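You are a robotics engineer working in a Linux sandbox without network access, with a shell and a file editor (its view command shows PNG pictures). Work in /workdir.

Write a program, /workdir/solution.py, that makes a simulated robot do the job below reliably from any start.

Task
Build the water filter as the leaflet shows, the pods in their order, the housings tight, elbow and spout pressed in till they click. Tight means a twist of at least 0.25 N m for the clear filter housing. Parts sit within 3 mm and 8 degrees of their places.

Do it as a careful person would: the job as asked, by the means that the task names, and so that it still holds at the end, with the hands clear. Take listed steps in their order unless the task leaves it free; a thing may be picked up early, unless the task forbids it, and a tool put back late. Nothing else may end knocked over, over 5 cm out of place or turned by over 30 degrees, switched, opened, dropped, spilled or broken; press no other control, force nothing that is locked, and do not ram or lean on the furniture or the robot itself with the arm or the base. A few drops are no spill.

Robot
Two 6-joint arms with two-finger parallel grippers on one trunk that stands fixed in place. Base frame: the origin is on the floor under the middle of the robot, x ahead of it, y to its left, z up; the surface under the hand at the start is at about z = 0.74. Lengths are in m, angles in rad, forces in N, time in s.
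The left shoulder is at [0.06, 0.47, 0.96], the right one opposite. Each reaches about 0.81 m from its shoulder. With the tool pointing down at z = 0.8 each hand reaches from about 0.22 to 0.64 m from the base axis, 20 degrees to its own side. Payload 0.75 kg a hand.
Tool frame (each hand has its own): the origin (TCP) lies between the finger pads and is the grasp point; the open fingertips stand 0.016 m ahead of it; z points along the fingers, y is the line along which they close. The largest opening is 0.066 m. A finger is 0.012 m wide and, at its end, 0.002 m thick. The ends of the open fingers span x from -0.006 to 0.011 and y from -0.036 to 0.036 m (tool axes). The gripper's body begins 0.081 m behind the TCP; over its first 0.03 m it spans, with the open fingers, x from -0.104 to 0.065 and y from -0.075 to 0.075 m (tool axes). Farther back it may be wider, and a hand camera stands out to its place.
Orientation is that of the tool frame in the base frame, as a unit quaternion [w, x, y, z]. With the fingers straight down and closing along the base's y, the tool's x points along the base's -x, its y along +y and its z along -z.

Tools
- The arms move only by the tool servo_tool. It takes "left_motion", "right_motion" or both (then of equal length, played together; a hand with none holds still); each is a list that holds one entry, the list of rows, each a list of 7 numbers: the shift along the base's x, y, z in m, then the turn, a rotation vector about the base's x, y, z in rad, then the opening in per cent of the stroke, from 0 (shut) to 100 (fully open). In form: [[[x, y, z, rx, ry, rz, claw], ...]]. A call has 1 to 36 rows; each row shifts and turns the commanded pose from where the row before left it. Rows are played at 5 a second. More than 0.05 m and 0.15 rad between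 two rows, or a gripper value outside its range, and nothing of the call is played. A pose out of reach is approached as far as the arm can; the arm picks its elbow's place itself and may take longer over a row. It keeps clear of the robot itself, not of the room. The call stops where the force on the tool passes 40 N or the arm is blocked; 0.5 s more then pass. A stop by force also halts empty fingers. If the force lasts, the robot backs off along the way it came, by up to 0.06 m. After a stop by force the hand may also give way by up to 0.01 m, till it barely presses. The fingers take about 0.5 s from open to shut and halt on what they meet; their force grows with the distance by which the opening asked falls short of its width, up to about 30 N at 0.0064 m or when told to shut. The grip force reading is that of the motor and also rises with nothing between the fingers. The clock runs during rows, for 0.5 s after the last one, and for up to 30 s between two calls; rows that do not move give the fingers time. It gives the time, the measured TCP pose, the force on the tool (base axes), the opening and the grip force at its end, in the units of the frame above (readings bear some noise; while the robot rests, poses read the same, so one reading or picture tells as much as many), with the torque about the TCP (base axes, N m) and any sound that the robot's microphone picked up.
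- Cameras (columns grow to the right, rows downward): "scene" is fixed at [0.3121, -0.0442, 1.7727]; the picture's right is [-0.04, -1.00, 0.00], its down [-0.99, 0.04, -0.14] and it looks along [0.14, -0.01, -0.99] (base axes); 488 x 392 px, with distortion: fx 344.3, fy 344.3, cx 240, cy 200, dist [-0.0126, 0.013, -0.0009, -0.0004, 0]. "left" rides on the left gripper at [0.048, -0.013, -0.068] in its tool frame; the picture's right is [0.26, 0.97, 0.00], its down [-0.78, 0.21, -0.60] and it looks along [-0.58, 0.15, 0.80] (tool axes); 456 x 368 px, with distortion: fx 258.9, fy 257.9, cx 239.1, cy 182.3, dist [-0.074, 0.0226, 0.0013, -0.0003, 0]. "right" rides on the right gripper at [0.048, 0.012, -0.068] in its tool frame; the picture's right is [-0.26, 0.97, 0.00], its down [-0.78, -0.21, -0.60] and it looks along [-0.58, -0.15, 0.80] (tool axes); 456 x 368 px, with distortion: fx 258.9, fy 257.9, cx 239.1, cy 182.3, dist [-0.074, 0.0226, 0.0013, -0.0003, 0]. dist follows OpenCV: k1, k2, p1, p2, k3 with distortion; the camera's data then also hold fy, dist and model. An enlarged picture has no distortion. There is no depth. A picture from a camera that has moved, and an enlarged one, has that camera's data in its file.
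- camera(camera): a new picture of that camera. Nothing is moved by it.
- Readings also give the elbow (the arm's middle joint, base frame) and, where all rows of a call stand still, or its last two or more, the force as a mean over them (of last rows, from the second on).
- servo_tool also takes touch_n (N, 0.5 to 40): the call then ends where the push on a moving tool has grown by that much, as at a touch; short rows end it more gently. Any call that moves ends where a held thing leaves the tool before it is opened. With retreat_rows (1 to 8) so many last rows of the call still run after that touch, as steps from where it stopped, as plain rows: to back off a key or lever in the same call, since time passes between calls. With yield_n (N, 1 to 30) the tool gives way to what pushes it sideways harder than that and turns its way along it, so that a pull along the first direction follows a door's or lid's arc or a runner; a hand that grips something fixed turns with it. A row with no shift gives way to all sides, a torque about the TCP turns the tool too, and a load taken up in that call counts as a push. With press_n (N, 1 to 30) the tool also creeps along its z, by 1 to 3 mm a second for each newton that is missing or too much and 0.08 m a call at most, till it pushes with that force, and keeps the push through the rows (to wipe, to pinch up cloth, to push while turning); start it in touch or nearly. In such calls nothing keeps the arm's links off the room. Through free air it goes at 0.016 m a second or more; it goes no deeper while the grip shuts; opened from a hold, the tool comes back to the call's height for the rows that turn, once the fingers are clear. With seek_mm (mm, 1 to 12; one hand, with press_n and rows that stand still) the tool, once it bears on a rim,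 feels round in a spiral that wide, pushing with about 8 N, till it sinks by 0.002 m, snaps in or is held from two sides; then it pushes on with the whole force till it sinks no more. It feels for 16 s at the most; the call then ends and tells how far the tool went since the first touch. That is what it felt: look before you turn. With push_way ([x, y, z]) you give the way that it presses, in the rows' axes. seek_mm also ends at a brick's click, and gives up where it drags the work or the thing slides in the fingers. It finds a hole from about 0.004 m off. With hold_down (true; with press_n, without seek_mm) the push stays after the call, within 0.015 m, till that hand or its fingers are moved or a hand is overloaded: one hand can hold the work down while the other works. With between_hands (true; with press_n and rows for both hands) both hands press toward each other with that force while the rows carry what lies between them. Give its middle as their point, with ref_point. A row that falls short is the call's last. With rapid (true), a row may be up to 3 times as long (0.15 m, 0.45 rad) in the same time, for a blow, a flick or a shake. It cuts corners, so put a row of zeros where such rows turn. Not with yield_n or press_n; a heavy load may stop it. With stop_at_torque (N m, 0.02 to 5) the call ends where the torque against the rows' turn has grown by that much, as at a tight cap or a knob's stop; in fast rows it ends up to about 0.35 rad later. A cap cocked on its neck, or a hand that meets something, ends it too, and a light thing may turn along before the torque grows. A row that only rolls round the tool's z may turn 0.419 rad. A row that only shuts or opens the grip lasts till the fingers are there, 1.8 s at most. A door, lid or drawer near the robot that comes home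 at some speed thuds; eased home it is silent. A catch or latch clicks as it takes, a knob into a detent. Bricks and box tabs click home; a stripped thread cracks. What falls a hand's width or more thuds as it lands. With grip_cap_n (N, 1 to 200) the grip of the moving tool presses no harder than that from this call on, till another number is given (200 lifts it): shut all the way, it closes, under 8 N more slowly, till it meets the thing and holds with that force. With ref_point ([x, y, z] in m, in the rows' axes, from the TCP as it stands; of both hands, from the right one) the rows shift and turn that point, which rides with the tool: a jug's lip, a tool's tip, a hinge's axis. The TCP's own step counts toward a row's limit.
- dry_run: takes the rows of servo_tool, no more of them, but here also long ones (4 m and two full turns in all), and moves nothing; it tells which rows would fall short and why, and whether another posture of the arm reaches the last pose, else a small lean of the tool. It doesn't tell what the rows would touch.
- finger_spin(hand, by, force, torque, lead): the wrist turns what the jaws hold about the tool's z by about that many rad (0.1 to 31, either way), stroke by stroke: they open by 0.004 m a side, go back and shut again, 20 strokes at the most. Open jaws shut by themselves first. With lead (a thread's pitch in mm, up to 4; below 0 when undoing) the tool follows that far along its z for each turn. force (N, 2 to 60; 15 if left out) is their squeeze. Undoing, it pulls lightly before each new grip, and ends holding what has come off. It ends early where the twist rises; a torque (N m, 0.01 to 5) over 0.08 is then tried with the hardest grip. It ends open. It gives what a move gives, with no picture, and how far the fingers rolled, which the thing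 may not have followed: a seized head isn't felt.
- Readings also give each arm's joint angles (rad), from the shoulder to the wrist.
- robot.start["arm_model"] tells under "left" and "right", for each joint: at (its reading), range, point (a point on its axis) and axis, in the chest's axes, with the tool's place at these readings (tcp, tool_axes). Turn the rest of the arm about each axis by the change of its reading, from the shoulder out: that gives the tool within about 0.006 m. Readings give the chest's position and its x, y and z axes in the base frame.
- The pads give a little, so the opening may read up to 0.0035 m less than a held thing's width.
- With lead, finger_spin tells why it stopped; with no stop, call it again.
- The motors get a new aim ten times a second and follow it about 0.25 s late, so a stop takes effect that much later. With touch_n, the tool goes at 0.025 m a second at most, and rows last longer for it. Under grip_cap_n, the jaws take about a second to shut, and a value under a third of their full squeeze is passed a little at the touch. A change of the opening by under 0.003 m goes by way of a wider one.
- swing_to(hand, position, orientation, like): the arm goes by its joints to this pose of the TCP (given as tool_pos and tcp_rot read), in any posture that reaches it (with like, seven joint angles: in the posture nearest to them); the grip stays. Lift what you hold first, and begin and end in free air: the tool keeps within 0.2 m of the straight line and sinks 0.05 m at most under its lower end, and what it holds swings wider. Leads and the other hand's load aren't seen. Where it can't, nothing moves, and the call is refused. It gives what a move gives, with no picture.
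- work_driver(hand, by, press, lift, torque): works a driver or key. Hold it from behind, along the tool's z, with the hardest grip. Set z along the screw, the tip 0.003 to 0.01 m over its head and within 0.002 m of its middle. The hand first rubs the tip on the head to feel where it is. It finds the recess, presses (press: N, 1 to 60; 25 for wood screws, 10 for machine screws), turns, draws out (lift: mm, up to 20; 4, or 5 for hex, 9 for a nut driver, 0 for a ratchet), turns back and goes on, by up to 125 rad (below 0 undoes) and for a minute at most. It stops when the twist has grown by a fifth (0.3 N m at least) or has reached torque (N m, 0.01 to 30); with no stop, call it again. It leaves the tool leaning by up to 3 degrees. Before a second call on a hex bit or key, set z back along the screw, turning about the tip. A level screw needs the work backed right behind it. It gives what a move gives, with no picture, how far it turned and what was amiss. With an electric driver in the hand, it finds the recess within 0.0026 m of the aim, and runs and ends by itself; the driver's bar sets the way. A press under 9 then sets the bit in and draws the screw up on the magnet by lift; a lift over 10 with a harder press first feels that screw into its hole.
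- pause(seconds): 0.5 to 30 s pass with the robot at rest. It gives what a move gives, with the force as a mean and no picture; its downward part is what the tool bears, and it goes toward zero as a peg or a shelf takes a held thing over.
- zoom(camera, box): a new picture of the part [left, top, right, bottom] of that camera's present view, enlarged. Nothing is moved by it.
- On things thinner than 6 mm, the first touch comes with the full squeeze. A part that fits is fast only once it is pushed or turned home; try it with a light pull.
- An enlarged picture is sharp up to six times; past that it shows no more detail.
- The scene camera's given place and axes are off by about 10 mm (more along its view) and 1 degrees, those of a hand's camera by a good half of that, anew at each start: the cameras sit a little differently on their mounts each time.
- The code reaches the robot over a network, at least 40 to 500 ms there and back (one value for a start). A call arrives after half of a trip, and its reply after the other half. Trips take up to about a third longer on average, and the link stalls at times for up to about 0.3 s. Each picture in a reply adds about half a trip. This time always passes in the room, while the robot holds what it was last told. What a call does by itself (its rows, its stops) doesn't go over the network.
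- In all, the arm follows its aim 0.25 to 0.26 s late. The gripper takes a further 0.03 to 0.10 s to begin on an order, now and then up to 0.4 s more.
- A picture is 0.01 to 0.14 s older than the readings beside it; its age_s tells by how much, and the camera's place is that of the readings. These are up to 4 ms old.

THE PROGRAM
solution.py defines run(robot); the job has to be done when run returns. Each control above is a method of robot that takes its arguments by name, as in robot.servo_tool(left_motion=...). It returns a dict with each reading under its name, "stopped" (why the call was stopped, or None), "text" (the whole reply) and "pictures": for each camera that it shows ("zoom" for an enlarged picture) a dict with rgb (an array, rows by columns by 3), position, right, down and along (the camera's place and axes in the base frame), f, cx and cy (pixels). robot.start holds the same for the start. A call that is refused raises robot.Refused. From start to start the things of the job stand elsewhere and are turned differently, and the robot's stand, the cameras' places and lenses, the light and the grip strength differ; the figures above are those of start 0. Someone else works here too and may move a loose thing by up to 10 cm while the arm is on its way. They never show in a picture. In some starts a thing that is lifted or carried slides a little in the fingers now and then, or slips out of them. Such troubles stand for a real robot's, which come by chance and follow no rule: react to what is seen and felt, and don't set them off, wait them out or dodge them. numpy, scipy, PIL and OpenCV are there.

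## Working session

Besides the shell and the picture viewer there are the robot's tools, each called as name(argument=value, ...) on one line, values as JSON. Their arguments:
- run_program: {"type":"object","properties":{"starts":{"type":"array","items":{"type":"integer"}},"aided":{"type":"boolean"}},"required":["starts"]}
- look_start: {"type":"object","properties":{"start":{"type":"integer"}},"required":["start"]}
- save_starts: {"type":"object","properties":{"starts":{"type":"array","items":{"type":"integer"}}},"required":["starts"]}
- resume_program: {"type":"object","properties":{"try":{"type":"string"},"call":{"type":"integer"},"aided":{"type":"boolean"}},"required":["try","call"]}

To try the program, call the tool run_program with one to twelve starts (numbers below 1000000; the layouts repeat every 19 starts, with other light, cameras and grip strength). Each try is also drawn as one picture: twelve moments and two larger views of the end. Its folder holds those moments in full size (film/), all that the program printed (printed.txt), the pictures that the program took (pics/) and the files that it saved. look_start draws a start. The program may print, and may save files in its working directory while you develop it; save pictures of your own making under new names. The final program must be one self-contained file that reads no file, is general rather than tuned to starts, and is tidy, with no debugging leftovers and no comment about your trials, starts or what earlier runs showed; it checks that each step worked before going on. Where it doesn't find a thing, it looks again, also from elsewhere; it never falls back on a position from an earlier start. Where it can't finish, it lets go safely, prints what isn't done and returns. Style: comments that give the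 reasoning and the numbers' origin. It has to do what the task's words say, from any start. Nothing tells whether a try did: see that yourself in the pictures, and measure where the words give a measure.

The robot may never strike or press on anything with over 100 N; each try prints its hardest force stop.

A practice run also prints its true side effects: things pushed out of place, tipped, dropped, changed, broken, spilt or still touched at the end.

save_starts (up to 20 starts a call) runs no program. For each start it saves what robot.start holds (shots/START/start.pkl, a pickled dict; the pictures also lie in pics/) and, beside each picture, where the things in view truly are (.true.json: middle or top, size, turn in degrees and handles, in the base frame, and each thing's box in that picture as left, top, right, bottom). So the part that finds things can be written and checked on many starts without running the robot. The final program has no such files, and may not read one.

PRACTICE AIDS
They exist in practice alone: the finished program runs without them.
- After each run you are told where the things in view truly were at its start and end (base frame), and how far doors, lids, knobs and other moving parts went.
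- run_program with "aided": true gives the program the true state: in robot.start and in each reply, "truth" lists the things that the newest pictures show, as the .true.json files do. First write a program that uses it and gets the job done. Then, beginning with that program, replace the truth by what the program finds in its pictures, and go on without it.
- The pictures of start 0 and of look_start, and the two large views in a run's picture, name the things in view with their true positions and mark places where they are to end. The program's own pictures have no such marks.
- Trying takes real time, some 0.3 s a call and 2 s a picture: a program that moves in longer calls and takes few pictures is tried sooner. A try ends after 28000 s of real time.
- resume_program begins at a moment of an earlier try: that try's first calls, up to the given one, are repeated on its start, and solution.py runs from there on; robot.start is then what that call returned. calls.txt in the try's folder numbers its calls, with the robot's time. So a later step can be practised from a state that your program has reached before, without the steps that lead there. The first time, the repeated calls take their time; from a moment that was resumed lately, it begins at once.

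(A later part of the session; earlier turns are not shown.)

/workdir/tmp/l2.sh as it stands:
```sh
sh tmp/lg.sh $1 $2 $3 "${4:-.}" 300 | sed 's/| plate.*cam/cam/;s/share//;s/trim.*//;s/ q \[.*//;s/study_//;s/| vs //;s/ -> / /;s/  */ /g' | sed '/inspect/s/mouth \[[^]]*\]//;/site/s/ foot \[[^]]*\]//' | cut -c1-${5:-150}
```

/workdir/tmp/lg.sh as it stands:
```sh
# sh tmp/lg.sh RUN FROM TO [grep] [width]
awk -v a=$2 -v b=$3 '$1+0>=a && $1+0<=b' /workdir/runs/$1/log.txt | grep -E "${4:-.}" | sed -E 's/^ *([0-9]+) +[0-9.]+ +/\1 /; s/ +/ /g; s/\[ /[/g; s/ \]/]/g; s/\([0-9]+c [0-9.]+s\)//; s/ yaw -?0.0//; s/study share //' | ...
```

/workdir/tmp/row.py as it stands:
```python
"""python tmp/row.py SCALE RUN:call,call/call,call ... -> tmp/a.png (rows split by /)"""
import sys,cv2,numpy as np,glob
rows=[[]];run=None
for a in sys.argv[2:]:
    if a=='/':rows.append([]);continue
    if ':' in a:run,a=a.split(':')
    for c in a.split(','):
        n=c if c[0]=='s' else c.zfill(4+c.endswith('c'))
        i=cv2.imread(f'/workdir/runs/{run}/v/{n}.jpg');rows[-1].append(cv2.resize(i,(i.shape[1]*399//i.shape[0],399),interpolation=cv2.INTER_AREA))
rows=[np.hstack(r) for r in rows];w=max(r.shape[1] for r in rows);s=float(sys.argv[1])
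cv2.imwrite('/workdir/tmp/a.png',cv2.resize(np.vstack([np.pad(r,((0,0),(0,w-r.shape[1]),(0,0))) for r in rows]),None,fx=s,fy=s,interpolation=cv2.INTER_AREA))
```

```bash
cd /workdir; python tmp/row.py 1.0 030_start45:1210 / 030_start45:1224; sh tmp/l2.sh 030_start45 1190 1280 'site|advance|inspect|HEARD|twist' 150
```

```text
1190 advance off [-1.1 -1.1 -0.3] 0.1deg F [1.8 1.7 2.7] 
1198 site [0.4 0.72] | spout d[0.6 -1.9 0.5] r0.2 tilt 0.5 cam [0. 3.2 0.5] mouth [0.7 -5.5 14.5] yaw -0.1 
1204 site [0.41 0.71] | spout d[0.1 -0.2 0.1] r0.2 tilt 0.1 cam [1. 1.8 0.2] mouth [0.6 0.1 7.4] yaw -0.1 
1206 advance off [1.7 -0.2 10.1] 1.5deg F [-5.9 -4. 12.8] 
1210 site [0.4 0.7] | spout d[0. -0.1 -0.] r0.4 tilt 1.3 cam [1.2 2.3 0.7] mouth [3.7 1.8 1.3] 
1215 site [0.44 0.68] | spout d[0.2 0.6 -0.1] r1.3 tilt 1.7 cam [1.1 -0.9 0.5] mouth [1.7 3. 20.4] yaw -39.2 
1219 site [0.46 0.65] | spout d[-0.1 -0.1 0.1] r0.1 tilt 0.4 cam [-0.1 1.1 1.3] mouth [-0.1 -0.6 6.5] yaw -40.8 
1221 advance off [0.7 1.6 0.] 0.6deg F [-5.6 -1.3 0.6] 
1224 site [0.46 0.64] | spout d[0.2 0.3 0.6] r4.0 tilt 3.4 cam [1. -0.6 1.9] mouth [0. 0.6 -9.2] yaw -40.6 
1226 advance off [0.1 0.5 0.8] 0.6deg F [1.6 1.5 2.1] 
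1232 inspect True [0.65] | spout d[-0.6 -1.8 -2.4] r3.7 tilt 3.0  foot [0.9 -2.5 1.5] yaw -39.6 
1237 site [0.44] cam [1.8 0.1 1.9] 
1238 advance off [1.7 -0.9 0.2] 0.5deg F [-6.2 -2.3 2.4] 
1241 twist 40 off [-0. 0.1 -0.1] 0.6deg Mz -0.06 F [-7.8 -1.1 1.] 
1244 site [0.45 0.71] | spout d[0.1 0.3 -0.2] r1.2 tilt 1.3 cam [2.2 0. 1.5] mouth [-0.3 -1.3 -14.2] yaw -0.7 
1247 HEARD : snap
1255 inspect True [0.64] | spout d[0.8 1. -0.5] r1.5 tilt 1.5  foot [1.4 1.6 -0.5] yaw -4.2 
1260 site [0.47] cam [1.7 0.9 2.] 
1261 advance off [0.1 -0.4 0.6] 0.5deg F [-4.5 -2.2 2.9] 
1262 HEARD : pop
1264 twist 4 off [0.1 0. -1.2] 0.4deg Mz -0.05 F [-5.9 -1.3 2.] 
1267 site [0.46 0.73] | spout d[-0.3 -0.5 -1.] r0.2 tilt 0.7 cam [1.4 0.3 1.8] mouth [-0.6 0.2 -16.6] yaw -0.3 
1269 HEARD : snap
1277 inspect True [0.65] | spout d[0.2 -1.4 -0.6] r0.2 tilt 0.3  foot [0.3 -1.4 -0.6] 
```

View /workdir/tmp/a.png

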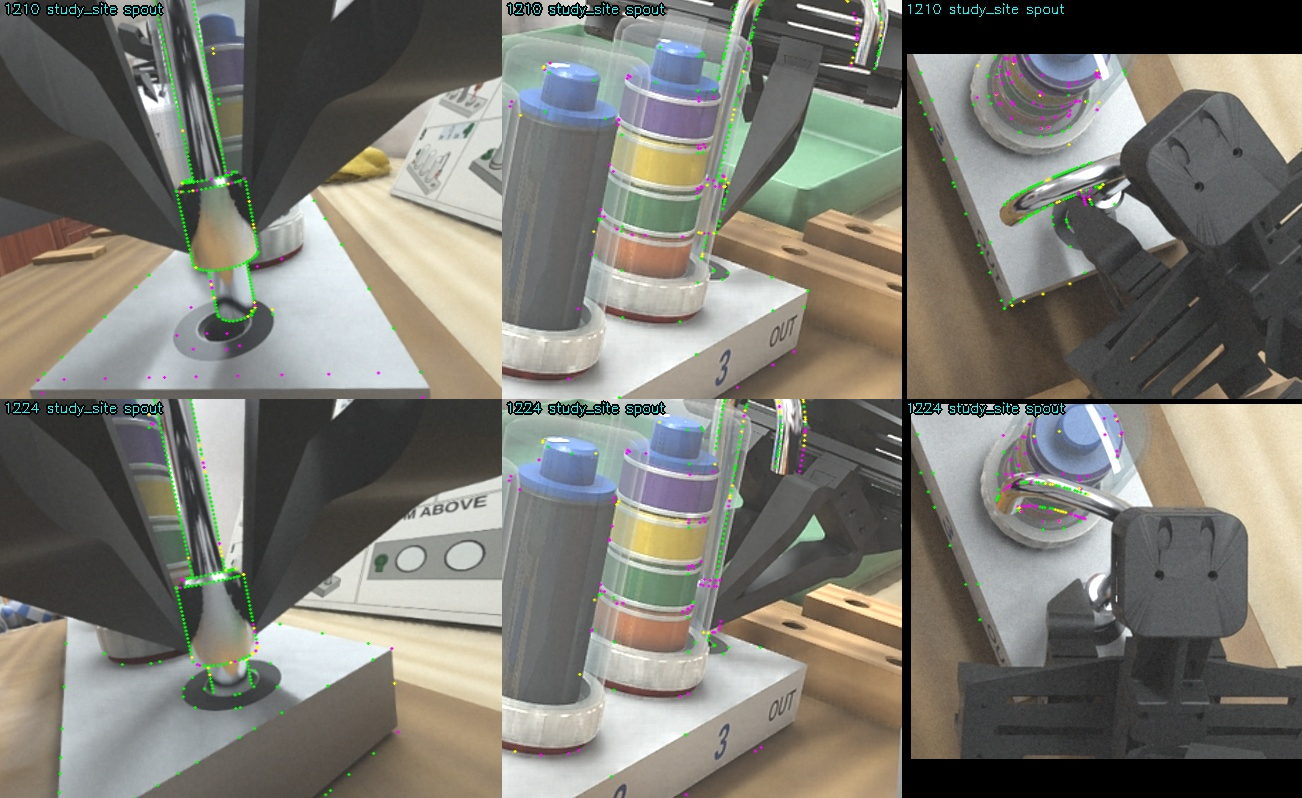

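```bash
cd /workdir && cat tmp/cfg.json && ls && ls parts tmp | head -150 && wc -l parts/*
```

```text
{"keep":1,"tries":4,"minutes":130,"shear":1}
build.py
exp
parts
pics
runs
shots
solution.py
src
start0
tmp
parts:
10_maths.py
20_shapes.py
25_kit.py
30_vision.py
40_arm.py
45_cameras.py
50_world.py
60_planning.py
70_hand.py
80_job.py

tmp:
a.png
a.py
b.png
b.py
ba.py
c1.pkl
c1.py
c10.py
c2.py
c3.py
c4.py
c5.py
c6.py
c7.pkl
c7.py
c8.py
c9.py
cal.pkl
capdrift.py
cfg.json
col.py
dev_027.py
dl.py
e.py
ed.py
em.py
ent.py
f.py
fing.pkl
g.py
g0.png
g12.png
g18.png
g6.png
geo.py
geo2.py
h1.py
h2.py
k.py
l2.sh
l20.txt
l23.txt
l28.txt
lg.sh
lib.py
m.png
m.py
map.py
map2.py
mc.py
mem.sh
mem.txt
mk.py
mock
mock.py
mockall.sh
mont.py
moves.py
o1
o1.txt
o2
o2.txt
p1.py
parts_026
parts_027
parts_029
parts_030
r.py
reg.py
row.py
rs.py
sc0.pkl
sc12.pkl
sc2.pkl
sc3.pkl
sm.py
sol.py
st.py
stock.py
t.py
t1.py
t10.py
t2.py
t3.py
t4.py
t5.py
t6.py
t7.py
t8.py
t9.py
tau.py
tq.py
tr.py
ts.py
tt.py
tw.py
v
v1.py
v2.py
w.py
   108 parts/10_maths.py
   153 parts/20_shapes.py
   110 parts/25_kit.py
   309 parts/30_vision.py
   201 parts/40_arm.py
    66 parts/45_cameras.py
   251 parts/50_world.py
   219 parts/60_planning.py
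   359 parts/70_hand.py
   419 parts/80_job.py
  2195 total
```

```bash
cd /workdir && cat parts/30_vision.py
```

```text
# ---------------------------------------------------------------- pictures
# A picture is boiled down to its edge points, each with its direction and the colour
# on its inner side. Things are found by laying their edges onto those.
BINS = 16        # directions that the coarse search tells apart
SKEW = 7.0       # pixels that one radian between two edges' directions is worth
WORTH = 20       # the errors along an outline go together, so it tells no more than this many points


def sample(image, places):
    """The image at places (column, row) between its pixels."""
    padded = np.resize(places.astype(np.float32), (len(places) // 512 + 1, 512, 2))
    values = cv2.remap(image, padded, None, cv2.INTER_LINEAR, borderMode=cv2.BORDER_REPLICATE)
    return values.reshape((-1,) + image.shape[2:])[:len(places)]


def edge_points(picture):
    """Sight line (at depth 1), normal, strength and the colours behind each edge point."""
    rgb = cv2.GaussianBlur(np.asarray(picture["rgb"], np.float32), (0, 0), 0.8)
    dx, dy = (cv2.Scharr(np.sqrt(rgb + 10), -1, *order) for order in ((1, 0), (0, 1)))
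    a, b = (dx * dx - dy * dy).sum(2), 2 * (dx * dy).sum(2)
    slope = np.sqrt(np.hypot(a, b))
    grain = 3.2 * np.quantile(slope[::3, ::3], 0.4) + 0.6
    rows, columns = np.nonzero(slope[3:-3, 3:-3] > 0.7 * grain) + np.array([[3], [3]])
    angle = 0.5 * np.arctan2(*(cv2.GaussianBlur(m, (0, 0), 0.8)[rows, columns] for m in (b, a)))
    place, normal = np.stack([columns, rows], 1), np.stack([np.cos(angle), np.sin(angle)], 1)
    before, here, after = sample(slope, place - normal), slope[rows, columns], sample(slope, place + normal)
    peak = (here > before) & (here >= after)
    normal, here = normal[peak], here[peak]
    place = place[peak] + normal * (0.5 * (before - after)[peak] / ((before + after)[peak] - 2 * here))[:, None]
    place, normal = np.vstack([place, place]), np.vstack([normal, -normal])
    lens = np.array([[picture["f"], 0, picture["cx"] - 0.5],
                     [0, picture.get("fy", picture["f"]), picture["cy"] - 0.5], [0, 0, 1]])
    height, width = slope.shape
    border = [(3, height / 2), (width - 4, height / 2), (width / 2, 3), (width / 2, height - 4)]
    sight = cv2.undistortPoints(np.vstack([place, border])[:, None], lens,
                                np.array(picture.get("dist", np.zeros(5)), float))[:, 0]
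    strength = np.tile(1 / (1 + (grain / here) ** 3), 2)
    return sight[:-4], normal, strength, sample(rgb, place - 2 * normal), sight[-4:]


def whitest(pictures):
    """The colour that a camera gives to white: that of the plate and the leaflet."""
    rgb = np.concatenate([np.reshape(p["rgb"], (-1, 3))[::7] for p in pictures]).astype(float)
    level = rgb.min(1)
    return rgb[(level >= np.quantile(level, 0.95)) & (level <= np.quantile(level, 0.99))].mean(0)


def told_pose(picture):
    U, _, Vt = np.linalg.svd(np.array([picture[axis] for axis in ("right", "down", "along")], float).T)
    return pose(U @ Vt, picture["position"])


def direction_bin(normal):
    return np.rint(np.arctan2(normal[..., 1], normal[..., 0]) * (BINS / 2 / np.pi)).astype(np.int32) % BINS


def remembered(method):
    def recall(self, *key):
        if key not in self.memo:
            self.memo[key] = method(self, *key)
        return self.memo[key]
    return recall


class View:
    """The edges in one or more pictures taken from the pose T, and the things that may block the sight."""
    shaded = False      # in the hand's own shadow, a dark edge may be of any colour

    def __init__(self, pictures, T, white, blockers):
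        self.pictures, self.T, self.blockers, self.f = pictures, T, blockers, pictures[0]["f"]
        sight, self.normal, self.strength, rgb, border = map(np.concatenate, zip(*map(edge_points, pictures)))
        self.place, self.low, self.high = self.f * sight, self.f * border.min(0), self.f * border.max(0)
        self.hsv = cv2.cvtColor((rgb / white).astype(np.float32)[None], cv2.COLOR_RGB2HSV)[0].T
        self.memo = {}

    def news(self, earlier):
        """This view without the edges that an earlier one from the same place had too."""
        new = copy(self)
        apart = earlier.tinted(0)[0].query(np.c_[self.place * earlier.f / self.f, SKEW * self.normal])[0]
        new.strength, new.memo = self.strength * (apart > 1.6), {}
        return new

    @remembered
    def tinted(self, colour):
        """The edge points that bound that colour: a search tree over place and direction, and their weights."""
        hue, tolerance, *ranges = list(COLOURS.values())[colour]
        weight = np.clip(1.8 - np.abs((self.hsv[0] - hue + 180) % 360 - 180) / tolerance, 0, 1)
        for value, low, high in zip(self.hsv[1:], ranges[::2], ranges[1::2]):
            weight = weight * np.clip(0.5 + np.minimum(value - low, high - value) / 0.14, 0, 1)
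        if self.shaded:
            weight = np.maximum(weight, 0.8 * np.clip((0.55 - self.hsv[2]) / 0.2, 0, 1))
        weight = weight * self.strength
        keep = weight > 0.2
        points = np.vstack([np.hstack([self.place, SKEW * self.normal])[keep], [0, 0, SKEW, 0]])
        return cKDTree(points, balanced_tree=False), np.append(weight[keep], 0)

    @remembered
    def response(self, colour, cell):
        """By direction, row and column of cells that many pixels wide: is such an edge about?"""
        tree, weight = self.tinted(colour)
        size = ((self.high - self.low) / cell).astype(int) + 1
        column, row = np.clip((tree.data[:, :2] - self.low) / cell, 0, size - 1).astype(int).T
        table = np.zeros((BINS, size[1], size[0]), np.uint8)
        order = np.argsort(weight)
        table[direction_bin(tree.data[order, 2:]), row[order], column[order]] = 127 * weight[order]
        table = np.maximum(table, np.maximum(np.roll(table, 1, 0), np.roll(table, -1, 0)) // 4 * 3)
        cross = cv2.getStructuringElement(cv2.MORPH_CROSS, (3, 3))
        table = np.stack([plane // 2 + cv2.dilate(plane, cross) // 2 + cv2.dilate(plane, None) for plane in table])
        # Where edges run every way, as in print, a hit means little.
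        table -= np.minimum(table, np.minimum(np.roll(table, BINS // 4, 0), np.roll(table, -BINS // 4, 0)) // 2)
        table[:, [0, -1]] = table[:, :, [0, -1]] = 0
        return table

    def hidden(self, points, things, own=None):
        """Walks from each point toward the camera and tells whether it runs into something."""
        steps = 0.012 * (1.07 ** np.arange(1, 30) - 1)
        steps = np.r_[steps, np.arange(0.08, min(0.95, norm(self.T[:3, 3] - points).max(initial=0)), 0.009)]
        sight = self.T[:3, 3] - points
        walked = np.minimum(steps, norm(sight)[:, None] - 0.02)
        walk = (points[:, None] + walked[..., None] * unit(sight)[:, None]).reshape(-1, 3)
        # What a thing rests on or sits against must not hide the edge where they meet.
        leeway = np.minimum(0.15 * walked.ravel() - 3 * MM, 1.0 * MM)
        blocked = np.zeros(len(walk), bool)
        for thing, index, distance in nearby(walk, things, MM, opaque=True):
            blocked[index] |= distance < (-0.15 * MM if thing is own else leeway[index])
        return blocked.reshape(walked.shape).any(1)


class Outline:
    """Evenly spread samples of the edges that a view should show of a thing."""

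    def __init__(self, thing, view, others=(), most=260):
        self.thing, self.view = thing, view
        self.edges, self.colours = thing.shape.edges(apply(inv(thing.T), view.T[:3, 3]))
        place, normal, depth = self.project()
        inside = np.flatnonzero(np.all((place > view.low) & (place < view.high), 1) & (depth > 0.03))
        for cell in 3 * 1.3 ** np.arange(14):
            key = np.c_[place // cell, direction_bin(normal) // 4, self.colours] @ [1e7, 1e3, 1e2, 1]
            keep = inside[np.unique(key[inside], return_index=True)[1]]
            if len(keep) <= most:
                break
        blockers = {thing, *others, *view.blockers} if others else {thing}
        keep = keep[~view.hidden(apply(thing.T, self.edges[keep, 0]), blockers, thing)]
        self.edges, self.colours = self.edges[keep], self.colours[keep]

    def pixels(self, M):
        """Columns, rows and depths of the samples, for poses M in the camera's frame."""
        points = np.c_[self.edges[:, 0], np.ones(len(self.edges))].T.astype(np.float32)
        x, y, z = (M[..., row, :].astype(np.float32) @ points for row in range(3))
        z = np.maximum(z, 0.01)
        return x / z * np.float32(self.view.f), y / z * np.float32(self.view.f), z

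    def project(self):
        """Pixel, outward normal and depth of each sample."""
        M = inv(self.view.T) @ self.thing.T
        *place, depth = self.pixels(M)
        way, out = (v[:2] - v[2] * place / self.view.f for v in M[:3, :3] @ self.edges[:, 1:].transpose(1, 2, 0))
        side = np.sign(way[1] * out[0] - way[0] * out[1])
        return np.stack(place, 1), unit(np.stack([side * way[1], -side * way[0]], 1)), depth

    def coarse(self, M, cell):
        """For each of these like poses, about how many samples lie near a fitting edge."""
        columns, rows, _ = self.pixels(M)
        bins, total = direction_bin(self.project()[1]), np.zeros(len(M))
        for colour in set(self.colours):
            table, own = self.view.response(colour, cell), self.colours == colour
            index = bins[own]
            for values, low, size in zip((rows, columns), self.view.low[::-1], table.shape[1:]):
                index = index * size + np.clip((values[:, own] - float(low)) / cell, 0, size - 1).astype(np.int32)
            total += table.take(index).sum(1) / 254
        return total

    def match(self, slack=1.0):
        """Each sample's weight as a match, its distance from that edge, and how that grows with a push."""
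        place, normal, depth = self.project()
        # The shapes are good to about 0.4 mm, the edge points to about a pixel.
        tolerance = np.hypot(1.3, 0.4 * MM * self.view.f / depth)
        weight, miss = np.zeros((2, len(place)))
        for colour in set(self.colours):
            (tree, weights), own = self.view.tinted(colour), self.colours == colour
            index = tree.query(np.c_[place[own], SKEW * normal[own]])[1]
            gap, skew = place[own] - tree.data[index, :2], normal[own] - tree.data[index, 2:] / SKEW
            miss[own] = np.sum(gap * normal[own], 1)
            apart = np.hypot(miss[own], 0.4 * norm(gap)) / (slack * tolerance[own])
            weight[own] = weights[index] * np.exp(-0.5 * (apart ** 2 + (norm(skew) / 0.4) ** 2))
        slope = np.c_[self.view.f * normal, -np.sum(normal * place, 1)] / depth[:, None] @ self.view.T[:3, :3].T
        return weight, miss / tolerance, slope / tolerance[:, None]


class Freedom:
    """How far a thing or a view may be from where it is taken to be; its riders move with it.

    The spreads (m, rad) hold along the axes of frame, and the turns are about its origin.
    """

    def __init__(self, subject, shifts, turns, frame=None, riders=()):
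        self.movers = [subject, *riders]
        self.frame = shift(subject.T[:3, 3]) if frame is None else frame
        self.spread = np.r_[np.broadcast_to(shifts, 3), np.broadcast_to(turns, 3)]
        self.used = np.zeros(6)     # in units of the spreads
        self.knowledge = np.eye(6)  # inverse covariance of that

    def change(self, used):
        new, old = (self.frame @ nudged(np.eye(4), amount * self.spread) for amount in (used, self.used))
        return new @ inv(old)

    def use(self, used):
        for mover in self.movers:
            mover.T = self.change(used) @ mover.T
        self.used = used

    def sense(self, outline):
        return (outline.thing in self.movers) - (outline.view in self.movers)

    def effect(self, outline, slope):
        """How the misses of an outline change with each of the six."""
        pivot = apply(self.frame, self.used[:3] * self.spread[:3])
        lever = apply(outline.thing.T, outline.edges[:, 0]) - pivot
        R = self.frame[:3, :3]
        return self.sense(outline) * np.c_[slope @ R, np.cross(lever, slope) @ R] * self.spread

    def roam(self, outlines, trials=900):
        """Tries poses all over the spread, then ever closer round the best of them, and refines the last few."""
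        outlines = [o for o in outlines if self.sense(o) and len(o.edges)]
        if not outlines:
            return

        def seen_at(outline, used):
            change = self.change(used)
            return inv(outline.view.T) @ (change if self.sense(outline) > 0 else inv(change)) @ outline.thing.T
        moved = [np.stack(o.pixels(seen_at(o, self.used + np.eye(7, 6)))[:2], -1) for o in outlines]
        blur = [norm(np.median(norm(places[:6] - places[6]), 1)) for places in moved]
        motion = np.hstack([(places[:6] - places[6]).reshape(6, -1) for places in moved])
        metric = np.linalg.qr(motion.T, "r").T / np.sqrt(motion.shape[1] / 2)    # turns a change into pixels
        dice, best, width = np.random.default_rng(0), self.used[None], 1.3
        while width * max(blur) > 3:
            tried = best[np.arange(trials) % len(best)] + width * dice.normal(size=(trials, 6)) * (self.spread > 0)
            tried = np.vstack([best, tried])
            score = sum(o.coarse(seen_at(o, tried), 2 ** round(np.log2(max(2, pixels * width / 6))))
                        for o, pixels in zip(outlines, blur))
            score = score / sum(len(o.edges) for o in outlines) - 0.003 * np.sum(tried ** 2, 1)
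            best, width = tried[peaks(score, tried @ metric, max(2, 0.2 * width * max(blur)), 12)], 0.5 * width
        outcomes = []
        for start in [self.used, *best[:4]]:
            self.use(start)
            refine([self], outlines, (2.5, 1.7, 1.2))
            outcomes.append((sum(o.match()[0].sum() for o in outlines) - 0.3 * self.used @ self.used, self.used))
        self.use(max(outcomes, key=lambda pair: pair[0])[1])


def peaks(scores, places, apart, most):
    """The numbers of the best scores whose places are that far apart."""
    scores, found = np.array(scores, float), []
    while len(found) < most and scores.max() > -np.inf:
        found.append(scores.argmax())
        scores[norm(places - places[found[-1]]) < apart] = -np.inf
    return found


def flat(thing, spread, swing):
    """The freedom of something that can only slide and turn on the table."""
    return Freedom(thing, (spread, spread, 0), (0, 0, swing), shift(thing.middle))


def refine(freedoms, outlines, slacks):
    """Gauss-Newton steps on the edges' misses, with ever less slack in matching them."""
    for slack in slacks:
        used = np.concatenate([freedom.used for freedom in freedoms])
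        knowledge, pull = np.eye(len(used)), used.copy()
        for outline in outlines:
            weight, miss, slope = outline.match(slack)
            weight = weight / (1 + weight.sum() / WORTH)
            J = np.hstack([freedom.effect(outline, slope) for freedom in freedoms])
            knowledge += J.T * weight @ J
            pull += J.T @ (weight * miss)
        for k, (freedom, new) in enumerate(zip(freedoms, (used - np.linalg.solve(knowledge, pull)).reshape(-1, 6))):
            freedom.use(new)
            freedom.knowledge = knowledge[6 * k:6 * k + 6, 6 * k:6 * k + 6]


def fit(freedoms, things, views, others=(), roam=True):
    """Moves what is free till the things' edges lie on those in the views.

    Gives, for each thing, the share of its edges that were found.
    """
    def outlines(most):
        return [Outline(thing, view, [*things, *others], most) for thing in things for view in views]
    if roam:
        rough = outlines(160)
        for freedom in freedoms:
            freedom.roam(rough)
    fine = outlines(300)
    refine(freedoms, fine, (1.7, 1.3, 1, 1) if roam else (2.5, 2, 1.5, 1.2, 1, 1))
    found = {thing: np.concatenate([o.match()[0] for o in fine if o.thing is thing]) for thing in things}
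    return [found[thing].sum() / (len(found[thing]) + 6) for thing in things]


def best_fit(thing, views, others, guesses):
    """Fits a thing from each guess, a change of height and a freedom; gives the best share.

    The first guess is the likely one, so the others have to do clearly better.
    """
    start, outcomes = thing.T, []
    for rise, freedom in guesses:
        thing.T = shift(rise * Z) @ start
        share = fit([freedom], [thing], views, others)[0]
        outcomes.append((share - 0.05 * bool(outcomes), share, thing.T))
    _, share, thing.T = max(outcomes, key=lambda outcome: outcome[0])
    return share
```

```bash
cd /workdir && cat parts/50_world.py
```

```text
# ---------------------------------------------------------------- what is where

class Part(Thing):
    def __init__(self, kind, T, holder=None):
        super().__init__(kind, T)
        self.holder = holder    # the rack, bar or plate that it sits in, if any
        self.done = False

    @property
    def anchor(self):
        return apply(self.T, self.shape.anchor)

    @property
    def tilt(self):
        return angle_between(self.T[:3, 2], Z)


def sweep(shape, view, families, keep=12):
    """The best few poses of each family (one orientation, many places) with their scores, best first."""
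    found = []
    for poses in families:
        outline = Outline(Thing(shape, pose(poses[0, :3, :3], poses[:, :3, 3].mean(0))), view, most=70)
        scores = outline.coarse(inv(view.T) @ poses, 4) / (len(outline.edges) + 6)
        good = np.flatnonzero(scores >= 0.5 * scores.max())
        found += [(scores[k], poses[k].copy()) for k in good[peaks(scores[good], poses[good, :2, 3], 0.024, keep)]]
    return sorted(found, key=lambda pair: -pair[0])


class World:
    """All that is on the table, as last seen."""

    def __init__(self, robot, arms):
        self.arms, self.camera = arms, Camera(robot, "scene")
        self.eyes = {arm: Camera(robot, arm.side, arm) for arm in arms}
        self.fixtures, self.parts, self.missing = [], [], []
        self.seen = {}          # how well each thing first showed from above
        self.doubted = []       # parts that a hand came for in vain
        self.plate = self.board = self.last_view = None

    def things(self, *but):
        return [thing for thing in self.fixtures + self.parts if thing not in but]

    def blockers(self, camera):
        """What of the robot may be in a camera's way: of its own arm, only the fingers."""
        return [body for arm in self.arms for body in arm.bodies()[:2 if arm is camera.arm else None]]

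    def view(self, camera, points=None, tiles=1):
        pictures = [camera.snap()] if points is None else camera.enlarge(points, tiles)
        return View(pictures, camera.pose(), camera.white, self.blockers(camera))

    def area(self, spacing):
        """Spots all over the board and the strip of table round it."""
        return apply(self.board.T, grid(np.arange(-0.216, 0.34, spacing), np.arange(-0.396, 0.4, spacing), [0]))

    def locate(self, shape, view, spots, swing):
        """Finds a level thing that faces the robot to within 0.4 rad."""
        families = (shift(spots) @ turn(Z, yaw) for yaw in np.arange(-0.4, 0.41, swing))
        holders = [thing.T[:3, 3] for thing in self.fixtures if thing.shape in (RACK, BAR)]
        tried = [(score, Thing(shape, T)) for score, T in sweep(shape, view, families, 4)
                 if all(norm(T[:3, 3] - place) > 0.03 for place in holders)][:8]
        # The fit judges only what is in the picture, the sweep's score the whole outline.
        merits = [score + fit([flat(thing, 4 * MM, swing / 2)], [thing], [view])[0] for score, thing in tried]
        if max(merits, default=0) < 0.6:
            raise Setback(f"the {shape.name} is not to be seen")
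        return tried[int(np.argmax(merits))][1]

    def take_stock(self):
        """The first look: the plate fixes the frame, and all else is found round it."""
        reach = grid(np.arange(0.25, 0.8, 0.008), np.arange(-0.45, 0.45, 0.008), [PLATE_TOP])
        view, self.fixtures, self.parts = self.view(self.camera), [], []
        plate = self.plate = self.locate(PLATE, view, reach, 0.05)
        # The board's ends hardly show against the table, but the plate lies about midway between them.
        under = apply(plate.T, grid(np.arange(-0.125, 0.13, 0.005), np.arange(-0.02, 0.021, 0.005), [PLATE.low[2]]))
        board = self.board = self.locate(BOARD, view, under, 0.03)
        view = self.view(self.camera, self.area(0.03), 2)
        # The camera is not quite where it says; the level plate and board, of known size, tell where.
        fit([Freedom(view, 0.012, 0.018), flat(plate, 3 * MM, 0.01), flat(board, 3 * MM, 0.01)],
            [plate, board], [view], roam=False)
        self.camera.mount, self.camera.white = view.T, whitest(view.pictures)
        behind = apply(plate.T, grid(np.arange(0.07, 0.35, 0.005), np.arange(-0.2, 0.2, 0.005), [-0.04]))
        leaflet = self.locate(Shape(LEAFLET.name, LEAFLET.solids + PRINT, 0.05), view, behind, 0.025)
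        self.fixtures = [plate, board, Thing(LEAFLET, leaflet.T), Thing(TRUNK, np.eye(4)),
                         *(Thing(shape, board.T) for shape in (TABLE, WALL, CLUTTER))]
        for shape, contents in HOLDERS:
            solids = shape.solids + [solid.moved(T) for kind, T in contents for solid in kind.solids]
            holder = Thing(shape, self.locate(Shape(shape.name, solids), view, self.area(0.006), 0.1).T)
            self.fixtures.append(holder)
            self.parts += [Part(kind, holder.T @ T, holder) for kind, T in contents]
        self.missing = [*PODS, *[CAP] * 3, *CARTRIDGES[::-1], *[HOUSING] * 3]

    def landmarks(self):
        return [thing for thing in self.things() if thing.shape in (PLATE, BOARD, RING, RACK, BAR)]

    def assembly(self, *but):
        """The plate with what has been built on it, as one landmark; and all other things."""
        built = [part for part in self.parts if part.done and part not in but]
        solids = [solid.moved(inv(self.plate.T) @ part.T) for part in built for solid in part.shape.solids if solid.opaque]
        return Thing(Shape(PLATE.name, PLATE.solids + solids, 0.05), self.plate.T), self.things(self.plate, *built)

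    @staticmethod
    def register(view, base, others):
        """Corrects a distant camera's place by the plate; gives that camera's freedom."""
        freedom = Freedom(view, 3.5 * MM, (0.005, 0.005, 0.02), shift(base.T[:3, 3]))
        if fit([freedom], [base], [view], others)[0] < 0.3:     # too little of it is in sight
            freedom.use(np.zeros(6))
        return freedom

    def inspect(self, part, freedom=None):
        """Measures a part on the plate with all three cameras, the hands parked; tells whether it is there."""
        base, others = self.assembly(part)
        points = around(apply(part.T, part.shape.box))
        views = [self.view(camera, points) for camera in (self.camera, *self.eyes.values())]
        for view in views:
            self.register(view, base, [part, *others])
        if freedom:
            return fit([freedom], [part], views, [base, *others])[0] > 0.4
        size = norm(part.shape.high - part.shape.middle)
        guesses = [(0, Freedom(part, (side, side, up), 2 * side / size, shift(part.anchor)))
                   for side, up in ((2 * MM, 3 * MM), (5 * MM, 15 * MM))]
        return best_fit(part, views, [base, *others], guesses) > 0.4

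    def carry_along(self, holder, before, but=()):
        """Moves the parts in a holder as the holder has moved."""
        for part in self.parts:
            if part.holder is holder and part not in but:
                part.T = holder.T @ inv(before) @ part.T

    def survey(self, side_views=()):
        """Checks from above that all is still where it was, and searches for what is not."""
        view = self.view(self.camera, self.area(0.03), 2)
        for thing in self.things():
            if thing.shape in (PLATE, RACK, BAR):
                before = thing.T
                if thing is self.plate:     # a hand's camera leaves it with that arm's small errors
                    thing.T = swivel(shift((PLATE_TOP - before[2, 3]) * Z) @ before, before[:3, 3], arc(before[:3, 2], Z))
                if not self.still_there(thing, view, flat(thing, 2 * MM, 0.015)):
                    fit([flat(thing, 0.04, 0.15)], [thing], [view], self.things())
                self.carry_along(thing, before)
        for part in [part for part in self.parts if part.holder is not self.plate]:
            if not self.still_there(part, view, flat(part, 2 * MM, 0.06)):
                self.lose(part)
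        if self.missing:
            views = [view] + [self.view(eye, self.area(0.03), 2) for eye in self.eyes.values()] + list(side_views)
            for side_view in views[1:]:
                fit([Freedom(side_view, 2 * MM, 0.005)], self.landmarks(), [side_view], self.things())
            self.find_missing(views)
        if not self.missing:
            self.last_view = view

    def find_missing(self, views):
        # What has fallen or been moved shows as new edges, so those are searched first. The plain
        # cases, which may be what hides the others, are taken at once; the doubtful ones at the end.
        found = []
        for hints in [views[0].news(self.last_view) if self.last_view else views[0], *views]:
            for kind in dict.fromkeys(self.missing):
                found += self.search(kind, views, hints)
        self.accept(found, 0.43)

    def still_there(self, thing, view, freedom):
        share = fit([freedom], [thing], [view], self.things())[0]
        return share > 0.7 * self.seen.setdefault(thing, share)

    def add(self, part):
        self.missing.remove(part.shape)
        self.parts.append(part)

    def lose(self, part):
        self.parts.remove(part)
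        self.missing.append(part.shape)

    def ground(self, spots):
        """The height of the fixtures at each spot."""
        levels = np.arange(TABLE_TOP, PLATE_TOP + 0.02, 2 * MM)
        points = (spots[:, None] * (1 - Z) + (levels[:, None] - MM) * Z).reshape(-1, 3)
        solid = (gaps(points, self.fixtures) < 0).reshape(len(spots), -1)
        return np.where(solid, levels, TABLE_TOP).max(1)

    def search(self, kind, views, hints):
        """Looks everywhere for the missing parts of a kind: standing, lying or propped on something."""
        spots, tried, found = self.area(0.006), [], []
        spots[:, 2] = self.ground(spots)
        yaws = np.linspace(0, 2 * np.pi, 24 if kind.length > 0.04 else 8, endpoint=False)
        # The plate's many edges would crowd out all else, so the spots on top of things have a turn of their own.
        for high, tilt in product((False, True), dict.fromkeys((*kind.rests, 0, 30 * DEG, 52 * DEG))):
            if kind not in self.missing:
                break
            free = spots[((spots[:, 2] > BOARD_TOP + 0.012) == high) & (gaps(spots + 0.012 * Z, self.things()) > 3 * MM)]
            turns = turn(Z, yaws if abs(np.sin(tilt)) > 0.01 or kind.pointed else [0]) @ turn(X, tilt)
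            ranked = sweep(kind, hints, (shift(free) @ resting(kind, R) for R in turns), 6)
            most = len(tried) + 2 + (0 if high else 3 * self.missing.count(kind))
            for score, T in ranked:
                part = Part(kind, T)
                if score < max(0.3, 0.6 * ranked[0][0]) or len(tried) == most:
                    break
                alike = [other.T[:3, 2] @ T[:3, 2] for other in tried if norm(part.middle - other.middle) < 0.02]
                if max(alike, default=0) < 0.9 and self.sunk(part) < 9 * MM:
                    tried.append(Part(kind, T))
                    found.append((self.weigh(part, views), part))
            self.accept(found, 0.66)
        self.accept(found, 0.55)
        return found

    def accept(self, found, enough):
        for share, part in sorted(found, key=lambda pair: -pair[0]):
            share -= 0.08 * sum(norm(part.middle - other.middle) < 0.01 for other in self.doubted)
            apart = all(norm(part.middle - other.middle) > 0.02 for other in self.parts)
            # A boss looks like a housing's collar.
            boss = part.shape is HOUSING and norm(apply(self.plate.T, MM * np.outer(STATIONS, Y)) - part.anchor).min() < 0.02
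            if part.shape in self.missing and share > enough and apart and not boss and self.sunk(part) < 5 * MM:
                if part.shape.two_ended and part.T[:3, 2] @ (Z + 0.2 * X) < 0:
                    part.T = swivel(part.T, part.middle, np.pi * part.T[:3, 0])
                self.add(part)

    def sunk(self, part):
        """How deep the part would stick in other things."""
        return -gaps(apply(part.T, part.shape.surface), self.things(part)).min()

    def weigh(self, part, views):
        """Refines a guess at a loose part and tells how credible it is."""
        things = self.things()
        if fit([Freedom(part, (3 * MM, 3 * MM, MM), 0.15, shift(part.anchor))], [part], views[:1], things)[0] < 0.3:
            return 0
        share = fit([Freedom(part, (2 * MM, 2 * MM, 6 * MM), 0.15, shift(part.anchor))], [part], views, things)[0]
        outcomes = [(share - 0.2 * (not self.propped(part)), part.T)]
        ups = turn(X, part.shape.rests)[:, 2, :3]
        if not part.shape.pointed:
            ups = ups @ turn(Z, np.arctan2(part.T[2, 0], part.T[2, 1]))[:3, :3]
        tip = min((arc(part.T[:3, :3] @ up, Z) for up in ups), key=norm)
        if norm(tip) < 0.3:     # it may well lie flat
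            part.T = swivel(part.T, part.anchor, tip)
            part.T = shift((self.ground(part.middle[None])[0] - apply(part.T, part.shape.surface)[:, 2].min()) * Z) @ part.T
            outcomes.append((fit([flat(part, 2 * MM, 0.05)], [part], views, things)[0] + 0.05, part.T))
        share, part.T = max(outcomes, key=lambda pair: pair[0])
        return share

    def propped(self, part):
        """Whether it touches something well above its lowest point."""
        surface = apply(part.T, part.shape.surface)
        return gaps(surface[surface[:, 2] > surface[:, 2].min() + 7 * MM], self.things(part)).min(initial=1) < 4 * MM


def around(points):
    """Points that span the given ones with a margin, and the plate below them."""
    below = np.mean(points, 0) * (1 - Z) + PLATE_TOP * Z
    cube = grid(*[(-1, 1)] * 3)
    return np.vstack([below + 0.04 * cube, *(point + 0.015 * cube for point in points)])


def resting(kind, R):
    """The pose with orientation R whose middle is over the origin and whose lowest point is level with it."""
    return shift(-apply(R, kind.middle) * (1 - Z) - apply(R, kind.surface)[:, 2].min() * Z) @ R
```

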